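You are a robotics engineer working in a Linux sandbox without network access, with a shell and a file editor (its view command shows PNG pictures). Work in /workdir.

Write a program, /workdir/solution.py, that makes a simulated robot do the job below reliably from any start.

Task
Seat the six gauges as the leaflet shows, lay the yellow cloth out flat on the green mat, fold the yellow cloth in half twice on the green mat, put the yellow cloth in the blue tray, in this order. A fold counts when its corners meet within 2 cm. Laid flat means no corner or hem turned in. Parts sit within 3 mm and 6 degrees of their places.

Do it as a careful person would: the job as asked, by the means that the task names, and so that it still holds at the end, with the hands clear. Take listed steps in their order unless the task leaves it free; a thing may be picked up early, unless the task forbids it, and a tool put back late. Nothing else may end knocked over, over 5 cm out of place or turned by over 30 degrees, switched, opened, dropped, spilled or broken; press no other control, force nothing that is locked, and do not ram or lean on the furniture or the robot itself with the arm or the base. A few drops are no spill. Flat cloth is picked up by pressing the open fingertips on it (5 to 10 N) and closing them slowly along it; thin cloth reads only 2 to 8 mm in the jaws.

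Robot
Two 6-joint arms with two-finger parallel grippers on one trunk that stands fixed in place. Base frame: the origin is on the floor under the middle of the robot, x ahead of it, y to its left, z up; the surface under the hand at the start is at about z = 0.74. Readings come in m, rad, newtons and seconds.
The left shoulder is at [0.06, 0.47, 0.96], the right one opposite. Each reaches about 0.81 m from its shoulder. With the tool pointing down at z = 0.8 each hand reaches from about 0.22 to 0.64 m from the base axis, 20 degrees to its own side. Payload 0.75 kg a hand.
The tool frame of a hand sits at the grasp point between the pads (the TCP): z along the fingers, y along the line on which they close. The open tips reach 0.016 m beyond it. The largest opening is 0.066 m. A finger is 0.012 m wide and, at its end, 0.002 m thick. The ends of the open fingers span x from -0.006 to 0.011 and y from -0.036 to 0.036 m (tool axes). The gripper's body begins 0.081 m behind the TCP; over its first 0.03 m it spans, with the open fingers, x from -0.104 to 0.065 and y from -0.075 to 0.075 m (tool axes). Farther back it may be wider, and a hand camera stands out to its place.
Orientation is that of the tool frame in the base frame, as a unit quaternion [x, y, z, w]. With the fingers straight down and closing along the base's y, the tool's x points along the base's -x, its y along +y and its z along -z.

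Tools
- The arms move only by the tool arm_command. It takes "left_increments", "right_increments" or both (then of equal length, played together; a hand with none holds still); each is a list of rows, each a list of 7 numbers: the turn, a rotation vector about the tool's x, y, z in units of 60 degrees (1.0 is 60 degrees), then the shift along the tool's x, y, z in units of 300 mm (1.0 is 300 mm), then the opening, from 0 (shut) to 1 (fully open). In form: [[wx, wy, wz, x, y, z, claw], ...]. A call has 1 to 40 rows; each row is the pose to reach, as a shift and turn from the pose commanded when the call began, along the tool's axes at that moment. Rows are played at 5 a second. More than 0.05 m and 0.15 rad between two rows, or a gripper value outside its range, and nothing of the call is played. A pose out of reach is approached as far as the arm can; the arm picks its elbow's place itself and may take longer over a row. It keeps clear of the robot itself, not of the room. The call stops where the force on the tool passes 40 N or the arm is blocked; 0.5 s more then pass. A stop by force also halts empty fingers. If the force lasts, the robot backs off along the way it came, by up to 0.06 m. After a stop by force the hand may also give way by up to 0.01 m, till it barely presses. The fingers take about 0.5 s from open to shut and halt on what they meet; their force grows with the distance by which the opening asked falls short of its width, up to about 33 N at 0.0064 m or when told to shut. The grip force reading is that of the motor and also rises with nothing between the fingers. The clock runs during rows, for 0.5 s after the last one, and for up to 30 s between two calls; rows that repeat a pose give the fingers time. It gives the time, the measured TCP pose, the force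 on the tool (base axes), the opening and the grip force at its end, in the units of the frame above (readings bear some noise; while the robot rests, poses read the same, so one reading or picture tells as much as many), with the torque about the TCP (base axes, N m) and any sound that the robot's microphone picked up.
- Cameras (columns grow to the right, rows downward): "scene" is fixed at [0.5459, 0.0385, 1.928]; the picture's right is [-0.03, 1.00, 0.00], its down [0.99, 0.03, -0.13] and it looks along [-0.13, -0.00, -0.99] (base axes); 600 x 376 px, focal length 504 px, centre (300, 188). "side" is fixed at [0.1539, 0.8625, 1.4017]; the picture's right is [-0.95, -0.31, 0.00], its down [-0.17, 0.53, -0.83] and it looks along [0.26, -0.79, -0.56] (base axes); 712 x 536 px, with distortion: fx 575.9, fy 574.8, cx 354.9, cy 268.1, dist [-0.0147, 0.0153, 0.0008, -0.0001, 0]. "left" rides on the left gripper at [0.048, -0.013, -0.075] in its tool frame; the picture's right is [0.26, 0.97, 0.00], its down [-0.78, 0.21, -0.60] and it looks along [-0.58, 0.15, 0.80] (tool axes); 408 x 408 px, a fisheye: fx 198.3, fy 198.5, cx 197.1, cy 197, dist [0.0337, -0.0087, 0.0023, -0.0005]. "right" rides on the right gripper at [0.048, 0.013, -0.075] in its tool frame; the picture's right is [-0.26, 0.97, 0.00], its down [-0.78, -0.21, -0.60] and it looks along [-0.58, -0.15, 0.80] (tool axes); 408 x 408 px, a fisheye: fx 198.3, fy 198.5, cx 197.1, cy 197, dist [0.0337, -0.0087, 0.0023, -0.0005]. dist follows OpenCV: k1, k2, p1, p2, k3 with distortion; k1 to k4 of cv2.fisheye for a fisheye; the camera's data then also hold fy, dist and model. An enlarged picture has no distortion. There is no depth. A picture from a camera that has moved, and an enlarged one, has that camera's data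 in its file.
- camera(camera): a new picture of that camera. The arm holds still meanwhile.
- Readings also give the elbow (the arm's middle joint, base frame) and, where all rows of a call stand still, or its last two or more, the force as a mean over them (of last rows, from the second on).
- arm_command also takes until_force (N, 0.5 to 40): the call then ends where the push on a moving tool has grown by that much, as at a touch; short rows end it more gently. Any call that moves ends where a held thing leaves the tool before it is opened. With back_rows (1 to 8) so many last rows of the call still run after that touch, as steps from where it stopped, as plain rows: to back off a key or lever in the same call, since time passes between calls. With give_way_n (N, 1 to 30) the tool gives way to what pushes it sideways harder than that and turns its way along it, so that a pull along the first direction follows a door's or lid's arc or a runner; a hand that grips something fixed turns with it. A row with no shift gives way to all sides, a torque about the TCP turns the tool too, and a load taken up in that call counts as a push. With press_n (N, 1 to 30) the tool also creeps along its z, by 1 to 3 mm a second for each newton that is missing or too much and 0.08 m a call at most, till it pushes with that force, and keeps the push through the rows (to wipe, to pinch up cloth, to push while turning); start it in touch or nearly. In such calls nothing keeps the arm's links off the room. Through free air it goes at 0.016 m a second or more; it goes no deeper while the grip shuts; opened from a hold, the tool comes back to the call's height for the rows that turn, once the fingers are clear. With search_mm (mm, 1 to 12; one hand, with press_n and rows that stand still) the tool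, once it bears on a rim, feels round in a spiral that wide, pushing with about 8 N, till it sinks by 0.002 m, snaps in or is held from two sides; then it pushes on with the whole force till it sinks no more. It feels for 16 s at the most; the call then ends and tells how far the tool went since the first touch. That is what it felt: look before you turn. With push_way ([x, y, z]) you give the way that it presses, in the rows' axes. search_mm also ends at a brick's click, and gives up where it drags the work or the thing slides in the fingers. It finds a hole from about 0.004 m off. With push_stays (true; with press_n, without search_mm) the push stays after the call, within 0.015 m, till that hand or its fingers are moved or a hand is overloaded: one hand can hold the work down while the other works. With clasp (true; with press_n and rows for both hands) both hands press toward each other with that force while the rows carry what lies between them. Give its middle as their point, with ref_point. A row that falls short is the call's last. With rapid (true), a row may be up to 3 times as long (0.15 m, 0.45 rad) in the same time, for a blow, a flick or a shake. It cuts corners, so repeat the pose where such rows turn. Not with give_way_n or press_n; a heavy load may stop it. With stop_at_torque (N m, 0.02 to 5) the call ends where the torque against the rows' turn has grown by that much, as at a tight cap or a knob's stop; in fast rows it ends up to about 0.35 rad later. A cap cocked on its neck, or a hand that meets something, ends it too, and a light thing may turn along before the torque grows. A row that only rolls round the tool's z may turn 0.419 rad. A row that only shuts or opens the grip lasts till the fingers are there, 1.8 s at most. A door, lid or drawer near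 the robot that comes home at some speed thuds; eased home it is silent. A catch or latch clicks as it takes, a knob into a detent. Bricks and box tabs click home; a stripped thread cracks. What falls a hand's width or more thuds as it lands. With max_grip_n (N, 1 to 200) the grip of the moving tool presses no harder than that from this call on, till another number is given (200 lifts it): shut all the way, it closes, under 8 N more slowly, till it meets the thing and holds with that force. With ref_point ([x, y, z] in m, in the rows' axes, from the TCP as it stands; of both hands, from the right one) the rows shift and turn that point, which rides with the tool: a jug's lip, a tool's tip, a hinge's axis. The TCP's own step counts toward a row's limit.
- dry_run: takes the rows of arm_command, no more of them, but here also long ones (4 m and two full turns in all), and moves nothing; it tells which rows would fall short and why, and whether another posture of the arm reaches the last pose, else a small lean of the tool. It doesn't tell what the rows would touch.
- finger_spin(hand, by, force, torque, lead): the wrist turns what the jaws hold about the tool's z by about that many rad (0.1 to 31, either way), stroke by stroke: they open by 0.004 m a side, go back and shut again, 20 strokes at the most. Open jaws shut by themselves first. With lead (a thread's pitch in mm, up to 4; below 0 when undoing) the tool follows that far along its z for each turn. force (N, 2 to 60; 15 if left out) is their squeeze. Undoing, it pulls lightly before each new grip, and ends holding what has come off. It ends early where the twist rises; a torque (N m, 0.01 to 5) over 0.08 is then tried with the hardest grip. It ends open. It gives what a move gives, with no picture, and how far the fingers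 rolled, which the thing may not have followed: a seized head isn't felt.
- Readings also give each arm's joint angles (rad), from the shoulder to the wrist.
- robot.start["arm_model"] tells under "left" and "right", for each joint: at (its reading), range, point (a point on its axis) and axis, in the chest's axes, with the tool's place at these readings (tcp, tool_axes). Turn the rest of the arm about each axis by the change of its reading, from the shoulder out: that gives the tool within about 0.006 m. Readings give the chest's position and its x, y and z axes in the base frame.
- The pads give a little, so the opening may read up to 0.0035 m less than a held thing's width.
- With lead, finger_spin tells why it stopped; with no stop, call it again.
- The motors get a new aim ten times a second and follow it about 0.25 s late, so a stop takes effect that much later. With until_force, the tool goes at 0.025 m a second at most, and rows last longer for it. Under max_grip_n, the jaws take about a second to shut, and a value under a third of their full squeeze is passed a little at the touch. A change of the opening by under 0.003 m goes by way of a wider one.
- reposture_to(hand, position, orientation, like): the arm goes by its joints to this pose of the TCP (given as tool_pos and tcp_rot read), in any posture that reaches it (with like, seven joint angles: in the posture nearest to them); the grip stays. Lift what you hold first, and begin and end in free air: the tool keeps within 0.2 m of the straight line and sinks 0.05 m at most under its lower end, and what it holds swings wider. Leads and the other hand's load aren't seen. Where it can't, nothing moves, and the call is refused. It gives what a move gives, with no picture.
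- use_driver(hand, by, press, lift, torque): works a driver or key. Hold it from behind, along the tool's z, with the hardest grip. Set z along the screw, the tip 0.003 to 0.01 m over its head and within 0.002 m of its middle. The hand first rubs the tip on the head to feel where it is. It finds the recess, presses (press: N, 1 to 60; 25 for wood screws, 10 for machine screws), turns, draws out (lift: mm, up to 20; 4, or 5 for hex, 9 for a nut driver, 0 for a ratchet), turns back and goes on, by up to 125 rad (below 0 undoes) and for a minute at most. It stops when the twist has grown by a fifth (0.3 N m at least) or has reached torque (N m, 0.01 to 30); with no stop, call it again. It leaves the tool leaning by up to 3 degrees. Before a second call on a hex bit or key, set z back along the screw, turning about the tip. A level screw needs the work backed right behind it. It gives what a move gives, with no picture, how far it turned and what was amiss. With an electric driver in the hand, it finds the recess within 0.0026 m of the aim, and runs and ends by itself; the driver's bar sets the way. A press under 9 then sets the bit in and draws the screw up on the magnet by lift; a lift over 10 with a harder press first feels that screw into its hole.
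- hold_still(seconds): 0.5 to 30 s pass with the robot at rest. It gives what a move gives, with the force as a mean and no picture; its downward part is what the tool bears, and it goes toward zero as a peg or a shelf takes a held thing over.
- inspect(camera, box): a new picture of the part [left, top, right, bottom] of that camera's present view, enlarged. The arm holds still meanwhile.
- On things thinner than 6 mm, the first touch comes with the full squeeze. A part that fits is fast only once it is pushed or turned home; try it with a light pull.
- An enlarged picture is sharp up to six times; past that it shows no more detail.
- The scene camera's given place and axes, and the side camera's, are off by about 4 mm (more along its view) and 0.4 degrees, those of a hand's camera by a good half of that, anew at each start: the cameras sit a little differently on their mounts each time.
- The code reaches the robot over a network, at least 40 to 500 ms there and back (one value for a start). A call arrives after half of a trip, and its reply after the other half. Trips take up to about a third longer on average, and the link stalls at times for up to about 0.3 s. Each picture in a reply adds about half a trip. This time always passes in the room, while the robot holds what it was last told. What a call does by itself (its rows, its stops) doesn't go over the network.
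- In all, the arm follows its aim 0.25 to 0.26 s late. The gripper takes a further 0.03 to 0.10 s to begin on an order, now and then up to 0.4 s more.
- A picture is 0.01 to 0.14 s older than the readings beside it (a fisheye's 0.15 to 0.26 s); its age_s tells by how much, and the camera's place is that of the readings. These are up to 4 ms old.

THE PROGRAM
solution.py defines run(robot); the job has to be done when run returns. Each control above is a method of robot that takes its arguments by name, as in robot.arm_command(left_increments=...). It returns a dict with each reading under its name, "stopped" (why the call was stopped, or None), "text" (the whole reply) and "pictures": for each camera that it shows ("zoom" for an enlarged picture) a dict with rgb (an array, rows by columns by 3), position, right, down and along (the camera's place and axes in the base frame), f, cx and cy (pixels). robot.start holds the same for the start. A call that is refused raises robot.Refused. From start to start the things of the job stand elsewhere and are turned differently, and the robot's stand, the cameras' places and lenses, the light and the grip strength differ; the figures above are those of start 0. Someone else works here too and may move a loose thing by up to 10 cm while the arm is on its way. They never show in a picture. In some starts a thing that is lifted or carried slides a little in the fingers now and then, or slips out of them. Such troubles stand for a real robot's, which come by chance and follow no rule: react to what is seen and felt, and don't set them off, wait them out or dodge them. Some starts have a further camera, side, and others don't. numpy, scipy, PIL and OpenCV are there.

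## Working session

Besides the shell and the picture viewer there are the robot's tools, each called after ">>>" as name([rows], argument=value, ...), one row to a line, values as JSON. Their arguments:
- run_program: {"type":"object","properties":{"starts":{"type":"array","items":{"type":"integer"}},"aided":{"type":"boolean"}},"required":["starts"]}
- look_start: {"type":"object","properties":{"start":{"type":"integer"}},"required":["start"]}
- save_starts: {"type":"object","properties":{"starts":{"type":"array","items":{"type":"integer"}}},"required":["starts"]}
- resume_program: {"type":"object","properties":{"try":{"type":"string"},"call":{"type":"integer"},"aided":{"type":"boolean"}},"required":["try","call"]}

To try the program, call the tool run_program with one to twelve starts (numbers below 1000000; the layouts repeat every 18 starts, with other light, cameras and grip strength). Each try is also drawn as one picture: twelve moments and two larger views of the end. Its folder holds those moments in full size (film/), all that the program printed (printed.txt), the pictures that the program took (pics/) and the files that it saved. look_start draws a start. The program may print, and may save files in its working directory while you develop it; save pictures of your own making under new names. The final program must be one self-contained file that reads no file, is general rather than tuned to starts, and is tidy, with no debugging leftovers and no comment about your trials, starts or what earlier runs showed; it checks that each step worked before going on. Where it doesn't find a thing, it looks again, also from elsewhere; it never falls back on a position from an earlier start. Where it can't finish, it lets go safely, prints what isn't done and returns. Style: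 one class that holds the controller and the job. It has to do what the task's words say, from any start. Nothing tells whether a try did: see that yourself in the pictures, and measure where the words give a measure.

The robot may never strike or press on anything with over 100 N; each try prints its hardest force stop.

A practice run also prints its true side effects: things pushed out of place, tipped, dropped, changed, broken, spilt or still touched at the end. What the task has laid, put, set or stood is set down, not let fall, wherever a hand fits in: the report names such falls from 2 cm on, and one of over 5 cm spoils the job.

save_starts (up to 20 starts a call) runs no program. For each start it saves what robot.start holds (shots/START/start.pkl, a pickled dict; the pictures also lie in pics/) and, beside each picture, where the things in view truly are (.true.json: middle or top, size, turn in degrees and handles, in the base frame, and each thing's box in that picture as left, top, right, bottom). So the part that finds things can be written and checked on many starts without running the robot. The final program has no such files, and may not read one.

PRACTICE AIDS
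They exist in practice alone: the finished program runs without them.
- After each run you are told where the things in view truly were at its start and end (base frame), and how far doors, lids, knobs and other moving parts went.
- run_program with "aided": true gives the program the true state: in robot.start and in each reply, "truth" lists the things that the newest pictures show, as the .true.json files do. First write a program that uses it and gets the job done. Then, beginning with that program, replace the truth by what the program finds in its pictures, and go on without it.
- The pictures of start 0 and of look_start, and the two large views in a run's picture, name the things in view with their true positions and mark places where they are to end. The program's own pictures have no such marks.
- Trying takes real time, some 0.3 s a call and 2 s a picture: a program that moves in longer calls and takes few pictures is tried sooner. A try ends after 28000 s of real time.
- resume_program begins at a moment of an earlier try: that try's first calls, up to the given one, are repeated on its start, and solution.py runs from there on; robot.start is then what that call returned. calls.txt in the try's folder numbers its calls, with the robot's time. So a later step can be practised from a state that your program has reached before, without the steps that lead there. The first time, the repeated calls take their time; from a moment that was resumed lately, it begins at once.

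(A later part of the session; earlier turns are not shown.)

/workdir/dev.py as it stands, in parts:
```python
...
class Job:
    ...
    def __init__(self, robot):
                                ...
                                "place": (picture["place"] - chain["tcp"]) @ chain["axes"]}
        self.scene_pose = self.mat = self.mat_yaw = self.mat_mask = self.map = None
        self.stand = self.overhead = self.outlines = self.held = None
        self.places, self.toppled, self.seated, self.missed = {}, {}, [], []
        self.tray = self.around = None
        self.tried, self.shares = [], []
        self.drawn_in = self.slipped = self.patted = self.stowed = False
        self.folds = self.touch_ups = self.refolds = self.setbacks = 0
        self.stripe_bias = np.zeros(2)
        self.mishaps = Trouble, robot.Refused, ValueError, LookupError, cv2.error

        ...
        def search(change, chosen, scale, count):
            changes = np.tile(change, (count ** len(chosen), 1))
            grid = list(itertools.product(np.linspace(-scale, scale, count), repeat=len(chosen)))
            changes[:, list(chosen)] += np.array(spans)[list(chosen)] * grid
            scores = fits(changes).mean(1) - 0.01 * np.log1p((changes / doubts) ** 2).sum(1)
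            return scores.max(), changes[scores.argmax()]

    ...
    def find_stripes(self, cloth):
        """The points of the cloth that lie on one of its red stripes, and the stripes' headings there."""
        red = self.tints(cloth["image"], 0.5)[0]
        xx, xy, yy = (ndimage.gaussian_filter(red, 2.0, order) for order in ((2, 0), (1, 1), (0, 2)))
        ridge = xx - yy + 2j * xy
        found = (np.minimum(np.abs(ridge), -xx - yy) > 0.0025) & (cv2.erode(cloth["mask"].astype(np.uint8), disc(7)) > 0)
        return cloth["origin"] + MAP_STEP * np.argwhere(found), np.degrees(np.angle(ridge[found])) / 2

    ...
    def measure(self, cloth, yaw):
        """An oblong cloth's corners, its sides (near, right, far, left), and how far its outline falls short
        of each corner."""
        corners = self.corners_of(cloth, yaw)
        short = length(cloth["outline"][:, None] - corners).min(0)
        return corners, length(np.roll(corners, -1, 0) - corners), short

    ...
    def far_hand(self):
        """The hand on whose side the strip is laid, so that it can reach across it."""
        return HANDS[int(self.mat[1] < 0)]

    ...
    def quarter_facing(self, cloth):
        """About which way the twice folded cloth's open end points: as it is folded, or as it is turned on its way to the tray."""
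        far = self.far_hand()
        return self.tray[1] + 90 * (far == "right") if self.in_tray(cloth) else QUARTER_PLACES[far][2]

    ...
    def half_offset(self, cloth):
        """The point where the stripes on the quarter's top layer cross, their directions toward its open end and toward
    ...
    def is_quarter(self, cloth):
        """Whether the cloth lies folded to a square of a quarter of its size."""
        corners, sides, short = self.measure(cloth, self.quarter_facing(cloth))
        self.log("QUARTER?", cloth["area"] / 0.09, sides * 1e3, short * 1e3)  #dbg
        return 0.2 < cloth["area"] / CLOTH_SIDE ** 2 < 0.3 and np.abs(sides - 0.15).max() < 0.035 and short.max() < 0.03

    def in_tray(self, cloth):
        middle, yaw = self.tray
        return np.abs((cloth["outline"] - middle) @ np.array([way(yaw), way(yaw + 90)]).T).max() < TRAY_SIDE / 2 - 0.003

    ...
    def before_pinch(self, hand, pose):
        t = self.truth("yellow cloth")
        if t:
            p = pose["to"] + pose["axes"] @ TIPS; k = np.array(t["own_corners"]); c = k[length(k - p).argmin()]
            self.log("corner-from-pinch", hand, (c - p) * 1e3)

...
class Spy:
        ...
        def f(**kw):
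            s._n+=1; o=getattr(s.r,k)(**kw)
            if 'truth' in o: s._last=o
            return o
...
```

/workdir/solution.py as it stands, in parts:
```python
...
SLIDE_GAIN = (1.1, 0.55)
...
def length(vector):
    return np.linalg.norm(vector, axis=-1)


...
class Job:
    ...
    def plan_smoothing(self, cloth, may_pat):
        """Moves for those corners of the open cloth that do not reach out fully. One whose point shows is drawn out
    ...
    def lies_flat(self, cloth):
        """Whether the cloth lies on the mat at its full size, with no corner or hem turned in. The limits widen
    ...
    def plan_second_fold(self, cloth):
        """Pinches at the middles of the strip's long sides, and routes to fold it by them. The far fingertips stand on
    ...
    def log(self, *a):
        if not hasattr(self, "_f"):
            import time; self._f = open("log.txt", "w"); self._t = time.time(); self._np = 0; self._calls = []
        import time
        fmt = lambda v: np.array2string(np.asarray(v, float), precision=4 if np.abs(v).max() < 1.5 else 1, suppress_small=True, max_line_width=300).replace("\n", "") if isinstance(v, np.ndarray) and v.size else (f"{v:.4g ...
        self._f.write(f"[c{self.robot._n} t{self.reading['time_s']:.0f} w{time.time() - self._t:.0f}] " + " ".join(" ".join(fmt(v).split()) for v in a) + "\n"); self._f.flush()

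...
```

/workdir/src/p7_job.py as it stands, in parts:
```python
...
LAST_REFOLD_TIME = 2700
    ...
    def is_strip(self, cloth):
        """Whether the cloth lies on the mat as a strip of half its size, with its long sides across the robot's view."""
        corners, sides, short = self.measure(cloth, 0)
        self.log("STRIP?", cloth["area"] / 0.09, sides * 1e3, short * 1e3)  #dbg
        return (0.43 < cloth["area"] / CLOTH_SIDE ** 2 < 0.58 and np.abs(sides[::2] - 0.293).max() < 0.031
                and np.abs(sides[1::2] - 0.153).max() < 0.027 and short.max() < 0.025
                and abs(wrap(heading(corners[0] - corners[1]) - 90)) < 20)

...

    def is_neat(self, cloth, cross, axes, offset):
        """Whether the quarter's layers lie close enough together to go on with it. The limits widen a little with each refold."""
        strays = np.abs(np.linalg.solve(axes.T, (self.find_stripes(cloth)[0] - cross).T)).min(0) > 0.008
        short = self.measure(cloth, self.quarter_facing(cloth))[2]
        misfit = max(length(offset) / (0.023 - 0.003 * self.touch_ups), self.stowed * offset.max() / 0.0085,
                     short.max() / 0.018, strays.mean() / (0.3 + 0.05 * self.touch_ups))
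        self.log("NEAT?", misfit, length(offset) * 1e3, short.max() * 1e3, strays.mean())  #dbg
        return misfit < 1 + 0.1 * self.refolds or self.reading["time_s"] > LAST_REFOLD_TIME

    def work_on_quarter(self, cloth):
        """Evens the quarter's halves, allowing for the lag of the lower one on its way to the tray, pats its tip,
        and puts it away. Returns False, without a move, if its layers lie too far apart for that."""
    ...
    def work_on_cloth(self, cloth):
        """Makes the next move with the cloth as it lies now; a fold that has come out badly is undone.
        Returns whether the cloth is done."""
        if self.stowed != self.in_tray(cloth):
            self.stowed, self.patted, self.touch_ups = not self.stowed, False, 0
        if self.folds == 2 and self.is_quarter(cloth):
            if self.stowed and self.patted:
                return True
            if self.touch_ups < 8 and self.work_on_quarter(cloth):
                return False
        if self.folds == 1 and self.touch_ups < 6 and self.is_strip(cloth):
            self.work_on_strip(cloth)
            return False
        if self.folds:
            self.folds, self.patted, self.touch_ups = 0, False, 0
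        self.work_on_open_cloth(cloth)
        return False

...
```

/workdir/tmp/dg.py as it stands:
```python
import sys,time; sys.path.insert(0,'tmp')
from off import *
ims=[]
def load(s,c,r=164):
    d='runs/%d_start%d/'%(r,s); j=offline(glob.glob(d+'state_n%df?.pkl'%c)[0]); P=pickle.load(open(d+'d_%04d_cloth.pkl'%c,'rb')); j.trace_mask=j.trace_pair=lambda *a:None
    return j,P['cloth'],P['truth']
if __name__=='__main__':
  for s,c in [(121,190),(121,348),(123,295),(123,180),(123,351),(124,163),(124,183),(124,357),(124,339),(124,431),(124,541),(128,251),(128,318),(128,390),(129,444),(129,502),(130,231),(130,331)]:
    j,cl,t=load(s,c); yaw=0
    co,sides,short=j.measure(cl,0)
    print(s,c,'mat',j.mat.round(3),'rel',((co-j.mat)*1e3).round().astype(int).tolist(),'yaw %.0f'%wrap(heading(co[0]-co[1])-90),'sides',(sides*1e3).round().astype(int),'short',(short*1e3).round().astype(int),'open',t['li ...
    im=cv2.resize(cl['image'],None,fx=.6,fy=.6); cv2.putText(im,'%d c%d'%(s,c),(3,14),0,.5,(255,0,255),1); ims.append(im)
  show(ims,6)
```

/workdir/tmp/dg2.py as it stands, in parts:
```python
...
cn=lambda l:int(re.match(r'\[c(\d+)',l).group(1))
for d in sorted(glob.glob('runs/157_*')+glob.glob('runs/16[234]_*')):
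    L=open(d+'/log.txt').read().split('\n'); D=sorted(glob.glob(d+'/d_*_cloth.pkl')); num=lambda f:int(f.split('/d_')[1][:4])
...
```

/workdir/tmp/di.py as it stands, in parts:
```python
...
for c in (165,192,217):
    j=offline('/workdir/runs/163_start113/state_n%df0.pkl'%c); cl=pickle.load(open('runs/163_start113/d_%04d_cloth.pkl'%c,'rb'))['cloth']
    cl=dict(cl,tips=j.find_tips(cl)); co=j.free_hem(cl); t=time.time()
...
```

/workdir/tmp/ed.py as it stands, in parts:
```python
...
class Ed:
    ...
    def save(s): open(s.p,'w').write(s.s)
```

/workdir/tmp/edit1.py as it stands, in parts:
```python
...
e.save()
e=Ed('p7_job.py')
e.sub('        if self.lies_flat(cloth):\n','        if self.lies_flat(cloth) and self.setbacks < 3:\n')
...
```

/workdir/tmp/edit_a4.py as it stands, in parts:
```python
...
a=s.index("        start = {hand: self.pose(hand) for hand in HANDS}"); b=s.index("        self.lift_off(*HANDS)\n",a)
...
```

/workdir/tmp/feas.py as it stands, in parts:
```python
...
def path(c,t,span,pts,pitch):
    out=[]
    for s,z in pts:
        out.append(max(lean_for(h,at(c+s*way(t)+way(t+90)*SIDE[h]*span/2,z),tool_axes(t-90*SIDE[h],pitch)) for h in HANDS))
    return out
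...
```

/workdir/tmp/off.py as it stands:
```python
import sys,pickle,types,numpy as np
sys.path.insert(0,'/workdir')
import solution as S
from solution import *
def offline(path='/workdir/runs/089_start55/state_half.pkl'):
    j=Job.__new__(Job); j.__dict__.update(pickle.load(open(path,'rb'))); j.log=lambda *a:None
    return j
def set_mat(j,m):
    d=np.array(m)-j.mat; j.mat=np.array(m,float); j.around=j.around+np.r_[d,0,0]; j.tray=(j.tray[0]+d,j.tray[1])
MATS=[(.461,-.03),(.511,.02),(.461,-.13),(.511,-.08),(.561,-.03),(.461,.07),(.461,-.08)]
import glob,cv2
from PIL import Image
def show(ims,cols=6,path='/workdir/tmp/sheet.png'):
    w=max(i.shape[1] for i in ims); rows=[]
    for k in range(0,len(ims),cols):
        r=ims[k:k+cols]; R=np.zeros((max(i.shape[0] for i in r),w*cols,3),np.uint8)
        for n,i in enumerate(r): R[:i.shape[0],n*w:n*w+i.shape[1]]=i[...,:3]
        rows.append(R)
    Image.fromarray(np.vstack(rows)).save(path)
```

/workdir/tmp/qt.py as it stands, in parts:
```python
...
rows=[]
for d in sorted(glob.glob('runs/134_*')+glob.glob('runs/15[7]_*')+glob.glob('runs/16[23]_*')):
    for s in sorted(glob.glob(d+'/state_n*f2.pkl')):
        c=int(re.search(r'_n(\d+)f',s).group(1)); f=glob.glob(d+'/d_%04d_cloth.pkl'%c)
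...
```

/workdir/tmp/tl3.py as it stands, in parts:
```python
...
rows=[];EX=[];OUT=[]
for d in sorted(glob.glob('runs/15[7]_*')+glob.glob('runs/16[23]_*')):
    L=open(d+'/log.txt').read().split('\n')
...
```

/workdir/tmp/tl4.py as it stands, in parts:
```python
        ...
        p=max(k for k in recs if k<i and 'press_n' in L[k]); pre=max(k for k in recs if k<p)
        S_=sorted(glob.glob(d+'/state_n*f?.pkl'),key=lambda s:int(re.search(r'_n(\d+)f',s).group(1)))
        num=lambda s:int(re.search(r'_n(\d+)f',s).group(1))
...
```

```bash
cd /workdir; cat > tmp/qt2.py <<'E'
import glob,re,numpy as np,pickle,sys
sys.path.insert(0,'tmp'); sys.path.insert(0,'.')
from off import *
import dev
rows=[]
for d in sorted(glob.glob('runs/134_*')+glob.glob('runs/15[7]_*')+glob.glob('runs/16[234]_*')):
    last=-99
    for s in sorted(glob.glob(d+'/state_n*f2.pkl'),key=lambda s:int(re.search(r'_n(\d+)f',s).group(1))):
        c=int(re.search(r'_n(\d+)f',s).group(1)); f=glob.glob(d+'/d_%04d_cloth.pkl'%c)
        if not f: continue
        P=pickle.load(open(f[0],'rb')); j=offline(s); cl=P['cloth']; j.log=lambda *a:None; j.trace_quarter=lambda *a:None
        if not hasattr(j,'stripe_bias'): j.stripe_bias=np.zeros(2)
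        if getattr(j,'patted',False) and getattr(j,'stowed',False): continue
        tray=j.in_tray(cl)
        if not tray and j.touch_ups: continue
        k=np.array(P['truth']['own_corners']); g=np.linalg.norm(k[:,None]-k,axis=2).max()*1e3; gx=np.linalg.norm(k[:,None,:2]-k[:,:2],axis=2).max()*1e3
        try:
            if not j.is_quarter(cl): continue
            cross,axes,off=j.half_offset(cl)
            strays=(np.abs(np.linalg.solve(axes.T,(j.find_stripes(cl)[0]-cross).T)).min(0)>0.008).mean()
            co,sides,short=j.measure(cl,j.quarter_facing(cl))
            if j.far_hand()=='right': sides=sides[[0,3,2,1]]; short=short[[1,0,3,2]]
            sk=abs(90-np.degrees(np.arccos(axes[0]@axes[1])))
            rows.append((tray,gx,'%s %s%s c%d g%d xy%d off%s sh%s si%s ptp%d st%.2f ar%.3f sk%d'%(d[5:].replace('_start','/'),j.far_hand()[0],'T' if tray else 'M',c,g,gx,(off*1e3).round().astype(int),(short*1e3).round().astype(int),(sides*1e3).round().astype(int),np.ptp(sides)*1e3,strays,cl['area']/.09,sk)))
        except dev.Trouble as e: pass
for r in sorted(rows): print(r[2])
E
python3 tmp/qt2.py 2>&1 | tail -70
```

```text
164/129 rM c231 g25 xy16 off[-8  8] sh[ 4 10 15  8] si[145 146 163 146] ptp17 st0.39 ar0.245 sk2
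162/99 rM c381 g19 xy16 off[-13   4] sh[2 4 3 7] si[144 148 152 155] ptp10 st0.25 ar0.251 sk0
162/102 lM c608 g18 xy16 off[-7  3] sh[ 6  7  4 11] si[151 149 155 152] ptp5 st0.17 ar0.255 sk0
162/104 lM c657 g23 xy17 off[-5  7] sh[ 6  0 12  4] si[145 141 157 151] ptp15 st0.18 ar0.246 sk8
164/131 lM c197 g17 xy17 off[-3 13] sh[6 3 6 7] si[147 144 160 152] ptp16 st0.32 ar0.253 sk2
157/91 lM c620 g17 xy17 off[-8 -2] sh[4 3 6 3] si[145 141 151 151] ptp10 st0.03 ar0.243 sk0
134/77 lM c494 g23 xy17 off[-7  0] sh[ 7  2 12  4] si[149 150 160 157] ptp10 st0.32 ar0.262 sk0
162/102 lM c372 g19 xy18 off[-1 10] sh[ 2  0 17  3] si[148 153 165 152] ptp16 st0.32 ar0.266 sk0
162/97 rM c387 g24 xy19 off[6 9] sh[ 2  5  1 14] si[148 135 153 158] ptp23 st0.21 ar0.243 sk0
134/78 rM c797 g23 xy19 off[-4 12] sh[4 3 3 8] si[147 143 155 153] ptp12 st0.17 ar0.248 sk1
134/72 rM c664 g20 xy19 off[-1 -1] sh[5 6 6 1] si[150 152 153 151] ptp3 st0.12 ar0.256 sk0
164/131 lM c408 g20 xy19 off[-10   5] sh[ 5 10  9  4] si[147 141 151 149] ptp10 st0.16 ar0.240 sk11
134/83 rM c688 g29 xy20 off[-2  9] sh[5 4 9 9] si[150 148 152 153] ptp5 st0.12 ar0.251 sk1
162/103 rM c675 g22 xy21 off[-3  7] sh[ 6 11  3 17] si[145 134 161 160] ptp27 st0.22 ar0.244 sk1
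157/90 rM c412 g23 xy22 off[-12   8] sh[ 1  6  4 14] si[142 145 163 156] ptp20 st0.21 ar0.253 sk1
157/92 rM c333 g24 xy24 off[-9  4] sh[5 9 4 9] si[141 144 154 150] ptp13 st0.06 ar0.241 sk2
162/105 rM c366 g27 xy25 off[1 0] sh[4 4 4 2] si[149 150 149 154] ptp5 st0.09 ar0.255 sk0
162/103 rM c390 g27 xy25 off[10 15] sh[ 5  3 13 15] si[143 145 164 158] ptp21 st0.37 ar0.256 sk2
134/77 lM c302 g30 xy28 off[-7 20] sh[6 1 3 5] si[149 149 148 153] ptp4 st0.35 ar0.252 sk0
134/75 rM c338 g28 xy28 off[-4 -3] sh[ 6  5 21  1] si[145 158 150 148] ptp12 st0.09 ar0.250 sk0
157/89 rM c718 g31 xy29 off[19  6] sh[ 3 10  3  2] si[151 152 153 162] ptp10 st0.48 ar0.266 sk3
134/73 lM c498 g30 xy30 off[0 6] sh[ 9  3  6 16] si[145 146 169 157] ptp23 st0.34 ar0.260 sk2
164/122 lM c135 g31 xy31 off[-11  -4] sh[ 3  1 13 10] si[141 137 165 153] ptp28 st0.28 ar0.247 sk2
163/108 rM c264 g33 xy31 off[ 1 18] sh[ 6  4 30  5] si[141 159 176 152] ptp35 st0.43 ar0.265 sk0
162/97 rM c551 g32 xy32 off[  0 -16] sh[ 4  4  5 18] si[148 145 167 161] ptp21 st0.19 ar0.266 sk2
157/94 rM c411 g33 xy32 off[ 4 12] sh[ 7  4  8 23] si[143 156 162 165] ptp21 st0.37 ar0.266 sk0
157/84 lM c640 g36 xy33 off[ 1 22] sh[ 6  5 16  3] si[149 153 164 148] ptp15 st0.44 ar0.259 sk0
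163/112 rM c195 g37 xy36 off[13 14] sh[ 5  2 20  6] si[145 160 162 167] ptp21 st0.47 ar0.274 sk0
162/106 lM c432 g44 xy38 off[20  4] sh[8 7 5 3] si[158 155 147 162] ptp15 st0.44 ar0.267 sk0
134/74 rM c770 g42 xy41 off[-6 10] sh[ 8  3  3 15] si[147 154 165 149] ptp17 st0.26 ar0.262 sk2
157/95 lM c533 g43 xy43 off[ -1 -22] sh[ 2  7 10 26] si[142 139 181 155] ptp42 st0.24 ar0.252 sk0
162/98 rM c677 g50 xy50 off[ -3 -17] sh[ 5  1  6 25] si[144 146 169 168] ptp24 st0.25 ar0.267 sk1
163/114 rM c390 g70 xy70 off[12  3] sh[ 8 12 17 24] si[155 149 161 170] ptp21 st0.34 ar0.274 sk0
164/120 lT c220 g11 xy8 off[-5  1] sh[8 3 3 5] si[148 140 139 149] ptp10 st0.00 ar0.233 sk2
164/127 lT c182 g12 xy9 off[-9 -1] sh[7 9 4 5] si[148 138 140 147] ptp9 st0.00 ar0.228 sk1
164/123 rT c464 g19 xy10 off[-7 -4] sh[3 2 8 4] si[139 152 155 142] ptp16 st0.00 ar0.242 sk1
157/87 rT c395 g13 xy10 off[-1 -2] sh[0 1 2 3] si[136 143 146 146] ptp10 st0.00 ar0.230 sk1
157/92 rT c364 g13 xy10 off[ 2 -3] sh[ 2 14 10  5] si[135 150 144 141] ptp15 st0.18 ar0.224 sk7
157/86 lT c495 g10 xy10 off[-6 -2] sh[5 8 2 9] si[147 133 141 154] ptp20 st0.29 ar0.232 sk1
162/107 rT c359 g12 xy11 off[-3 -8] sh[ 0 14  9  4] si[129 149 156 145] ptp27 st0.04 ar0.231 sk3
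134/81 rT c380 g13 xy12 off[-5 -1] sh[3 2 8 5] si[138 151 161 137] ptp24 st0.08 ar0.238 sk2
157/91 lT c659 g12 xy12 off[-9 -1] sh[7 4 1 4] si[150 141 140 147] ptp10 st0.00 ar0.233 sk3
162/103 rT c704 g15 xy15 off[-6 -3] sh[2 8 4 7] si[129 135 152 141] ptp22 st0.00 ar0.215 sk3
164/126 rT c277 g17 xy15 off[ -1 -11] sh[ 2  7  9 11] si[130 139 161 143] ptp31 st0.14 ar0.226 sk2
157/93 rT c314 g16 xy15 off[-6  1] sh[ 4  8  3 10] si[138 150 152 138] ptp13 st0.00 ar0.233 sk3
164/125 rT c318 g22 xy16 off[-3 -8] sh[2 6 9 9] si[131 152 157 141] ptp26 st0.03 ar0.234 sk2
157/90 rT c451 g18 xy16 off[-9  0] sh[5 5 5 4] si[141 151 149 141] ptp9 st0.00 ar0.237 sk3
162/99 rT c420 g17 xy16 off[ 3 -2] sh[ 1  2 13  9] si[136 144 156 141] ptp20 st0.13 ar0.229 sk3
163/115 rT c326 g18 xy17 off[ 4 -5] sh[ 1  3  5 16] si[128 142 153 145] ptp24 st0.25 ar0.223 sk1
134/72 rT c696 g17 xy17 off[-4 -9] sh[ 3  4 11  4] si[137 154 158 145] ptp20 st0.10 ar0.245 sk2
163/115 rT c317 g18 xy17 off[  4 -12] sh[ 1  6  4 16] si[134 144 161 142] ptp26 st0.34 ar0.234 sk1
164/121 rT c514 g19 xy17 off[-3  2] sh[ 1 15  6 15] si[128 143 157 140] ptp28 st0.07 ar0.221 sk3
134/75 rT c370 g18 xy17 off[-4 -9] sh[ 2  2 19  2] si[138 155 160 144] ptp21 st0.03 ar0.245 sk0
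157/84 lT c688 g23 xy18 off[-3  9] sh[11  5  1  6] si[149 135 151 153] ptp17 st0.30 ar0.240 sk0
163/115 rT c308 g20 xy19 off[  6 -15] sh[ 2  5  4 15] si[131 144 161 136] ptp29 st0.36 ar0.226 sk2
134/78 rT c829 g24 xy20 off[-6  5] sh[ 2  5  1 11] si[134 144 144 132] ptp11 st0.05 ar0.213 sk1
157/89 rT c757 g24 xy22 off[2 2] sh[1 5 7 8] si[136 150 156 142] ptp19 st0.29 ar0.236 sk1
134/73 lT c530 g24 xy23 off[-6 13] sh[ 9 13  4 19] si[153 131 148 153] ptp22 st0.26 ar0.232 sk0
162/104 lT c688 g28 xy24 off[-6 11] sh[ 4  4  1 14] si[153 142 142 150] ptp11 st0.19 ar0.235 sk0
134/77 lT c525 g26 xy24 off[-4  5] sh[9 4 0 7] si[149 141 143 156] ptp15 st0.18 ar0.241 sk2
162/102 lT c638 g29 xy25 off[-4 10] sh[ 7  8  1 17] si[152 140 150 151] ptp11 st0.16 ar0.242 sk3
134/80 rT c417 g26 xy26 off[ 1 -3] sh[ 3  1 11  7] si[131 152 154 139] ptp23 st0.06 ar0.233 sk0
134/77 lT c334 g30 xy27 off[ -9 -11] sh[ 8 11  0  7] si[155 145 118 151] ptp37 st0.57 ar0.228 sk17
164/131 lT c452 g29 xy28 off[-6 -5] sh[ 8 14  4  3] si[147 136 142 152] ptp15 st0.00 ar0.230 sk5
162/105 rT c396 g31 xy28 off[ 9 -6] sh[3 6 5 8] si[143 150 149 140] ptp10 st0.12 ar0.234 sk2
134/83 rT c720 g29 xy29 off[-3  9] sh[3 6 6 7] si[136 148 156 138] ptp19 st0.10 ar0.232 sk1
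164/131 lT c232 g36 xy32 off[ -3 -23] sh[8 0 9 7] si[151 135 158 154] ptp22 st0.05 ar0.244 sk2
164/122 lT c170 g38 xy38 off[-5 -1] sh[ 5  6  0 10] si[147 126 154 156] ptp29 st0.03 ar0.234 sk2
157/95 lT c616 g38 xy38 off[ -6 -10] sh[ 5 11  9  8] si[147 136 157 141] ptp20 st0.11 ar0.233 sk1
134/74 rT c802 g39 xy38 off[-10  -7] sh[ 4  9 13  8] si[131 153 163 129] ptp34 st0.04 ar0.227 sk1
```

```bash
cd /workdir; python3 tmp/qt2.py 2>&1 | head -n -70
```

```text
164/121 rM c488 g14 xy8 off[-9  5] sh[ 6 10  7  1] si[147 147 152 150] ptp5 st0.33 ar0.246 sk1
164/120 lM c185 g10 xy10 off[-5  4] sh[3 1 7 7] si[146 149 156 149] ptp9 st0.00 ar0.252 sk1
164/126 rM c249 g16 xy10 off[-4  3] sh[ 5 11  5  5] si[147 146 151 152] ptp6 st0.01 ar0.245 sk0
162/107 rM c329 g12 xy10 off[-4  1] sh[ 4 10  5  2] si[145 148 153 151] ptp8 st0.00 ar0.247 sk2
164/125 rM c292 g16 xy12 off[-5 -2] sh[ 3  4 10  3] si[139 149 158 150] ptp18 st0.22 ar0.246 sk2
157/93 rM c275 g13 xy12 off[-3  0] sh[2 5 3 7] si[147 145 151 154] ptp8 st0.00 ar0.248 sk0
163/115 rM c279 g15 xy12 off[-3  0] sh[7 4 9 9] si[142 146 156 151] ptp14 st0.01 ar0.247 sk1
164/123 rM c438 g25 xy13 off[-7  1] sh[7 3 7 4] si[150 150 156 157] ptp6 st0.29 ar0.262 sk1
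134/81 rM c348 g13 xy13 off[-8 11] sh[2 5 6 4] si[144 153 157 148] ptp12 st0.31 ar0.253 sk1
162/106 lM c669 g24 xy13 off[-4 -2] sh[3 3 5 8] si[149 148 149 151] ptp2 st0.00 ar0.247 sk2
157/86 lM c465 g14 xy14 off[-8  3] sh[4 2 1 8] si[150 136 153 152] ptp16 st0.33 ar0.245 sk3
134/80 rM c385 g16 xy14 off[-4  6] sh[ 4  9 11  4] si[147 158 147 152] ptp10 st0.34 ar0.251 sk5
164/127 lM c147 g16 xy15 off[-7 10] sh[4 6 2 5] si[147 146 150 147] ptp3 st0.04 ar0.241 sk5
157/87 rM c356 g20 xy15 off[-2  0] sh[3 3 4 7] si[146 152 150 158] ptp11 st0.10 ar0.257 sk1
```

```bash
cd /workdir; python3 - <<'E'
import sys; sys.path.insert(0,'tmp'); from ed import Ed
e=Ed('p7_job.py')
e.rep('is_neat','''
    def is_neat(self, cloth, cross, axes, offset):
        """Whether the quarter's layers lie close enough together to go on with it. Stripes off the top layer's, an outline
        that is not square and stripes that cross askew all tell of strayed layers. The limits widen a little with each refold."""
        strays = np.abs(np.linalg.solve(axes.T, (self.find_stripes(cloth)[0] - cross).T)).min(0) > 0.008
        _, sides, short = self.measure(cloth, self.quarter_facing(cloth))
        misfit = max(length(offset) / (0.023 - 0.003 * self.touch_ups), short.max() / 0.018, strays.mean() / (0.3 + 0.05 * self.touch_ups),
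                     offset.max() / 0.0085 if self.stowed else max(np.ptp(sides) / 0.0205, abs(axes[0] @ axes[1]) / 0.13))
        self.log("NEAT?", misfit, length(offset) * 1e3, short.max() * 1e3, strays.mean())  #dbg
        return misfit < 1 + 0.1 * self.refolds or self.reading["time_s"] > LAST_REFOLD_TIME
''')
e.sub('''        if self.folds:
            self.folds, self.patted, self.touch_ups = 0, False, 0
''','''        if self.folds:
            print(f"Fold {self.folds} is untidy; opening the cloth again.")
            self.folds, self.patted, self.touch_ups = 0, False, 0
''')
e.save()
E
python3 build.py; python3 - <<'E'
import sys; sys.path.insert(0,'/workdir/tmp'); import os; os.chdir('/workdir')
from dg import *
import time
for s,c in [(122,88),(131,325),(120,None)]:
    if c is None: continue
    j,cl,t=load(s,c); j.log=print
    t0=time.time(); m=j.plan_smoothing(cl,True); print(time.time()-t0, j.lies_flat(cl))
for s,c in [(122,135),(131,408),(120,185),(125,292),(125,318)]:
    j,cl,t=load(s,c); j.trace_quarter=lambda *a:None
    cr,ax,off=j.half_offset(cl); j.log=print; j.touch_ups+=1; j.stowed=j.in_tray(cl); print(s,c,j.is_neat(cl,cr,ax,off),(SLIDE_GAIN*off)@ax)
j,cl,t=load(122,115); print(j.is_strip(cl)); j.plan_second_fold(cl)
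E
python3 build.py final; python3 -m py_compile solution.py; wc -l solution.py; python3 - <<'E'
import re,ast
s=open('/workdir/solution.py').read(); t=ast.parse(s)
names=[n.targets[0].id for n in t.body if isinstance(n,ast.Assign) and isinstance(n.targets[0],ast.Name)]+[n.name for n in ast.walk(t) if isinstance(n,ast.FunctionDef)]
print('unused',[n for n in names if len(re.findall(r'\b'+n+r'\b',s))<2])
defs={n.name for n in ast.walk(t) if isinstance(n,ast.FunctionDef)}
sets={n.attr for n in ast.walk(t) if isinstance(n,ast.Attribute) and isinstance(n.ctx,ast.Store)}
gets={n.attr for n in ast.walk(t) if isinstance(n,ast.Attribute) and isinstance(n.ctx,ast.Load) and isinstance(n.value,ast.Name) and n.value.id=='self'}
print('undefined',gets-defs-sets,'unread',sets-gets)
import builtins
glob={n.id for n in ast.walk(t) if isinstance(n,ast.Name) and isinstance(n.ctx,ast.Load)}
bound={n.id for n in ast.walk(t) if isinstance(n,ast.Name) and isinstance(n.ctx,ast.Store)}|{a.arg for n in ast.walk(t) if isinstance(n,ast.arguments) for a in n.args+n.kwonlyargs+[x for x in (n.vararg,n.kwarg) if x]}|defs|{n.name for n in ast.walk(t) if isinstance(n,(ast.ClassDef,ast.ExceptHandler))}|{(a.asname or a.name) for n in ast.walk(t) if isinstance(n,(ast.Import,ast.ImportFrom)) for a in n.names}
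print('free',glob-bound-set(dir(builtins)))
print([n.name for n in t.body if isinstance(n,ast.ClassDef)], max(map(len,s.split('\n'))))
E
grep -n -i -E "truth|dbg|open\(|pickle|trial|start [0-9]" solution.py
```

```text
PAT [2.62758061 0.9447554  3.10168835 1.2802552 ] pat pat
FLAT? 0.9773333333333333 [292.63259816 298.57396261 295.62537677 295.94366062] [2.62758061 0.9447554  3.10168835 1.2802552 ]
0.06549286842346191 True
PAT [ 2.81744387 11.93116216  7.7956947   7.50624629] pat pat pat pat
FLAT? 0.9311777777777778 [281.7140054  301.49455107 296.22258719 277.63873015] [ 2.81744387 11.93116216  7.7956947   7.50624629]
0.04394197463989258 False
NEAT? 1.3842680788431259 11.765853741305628 13.475641010339363 0.2761413843888071
122 135 False [-0.01258751  0.00025063]
NEAT? 1.4888827518836778 11.089755546229442 10.374737278725117 0.15547703180212014
131 408 False [-0.0093291   0.00559126]
NEAT? 0.46654967313272067 6.186250625656049 7.216778375773476 0.0009891196834817012
120 185 True [-0.00469007  0.00313579]
NEAT? 0.924437376363251 5.404563738319169 9.80911331441136 0.21503759398496242
125 292 True [-0.00511055 -0.00253989]
NEAT? 0.6031677179265904 8.444348050972266 9.392153609166945 0.0262891809908999
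125 318 True [-0.0044744  -0.00259845]
True
2245 solution.py
unused ['__init__']
undefined set() unread set()
free set()
['Trouble', 'Job'] 149
```

```bash
cd /workdir; cp solution.py final_v1.py; cp -r src src_v1
```

```text
(no output)
```

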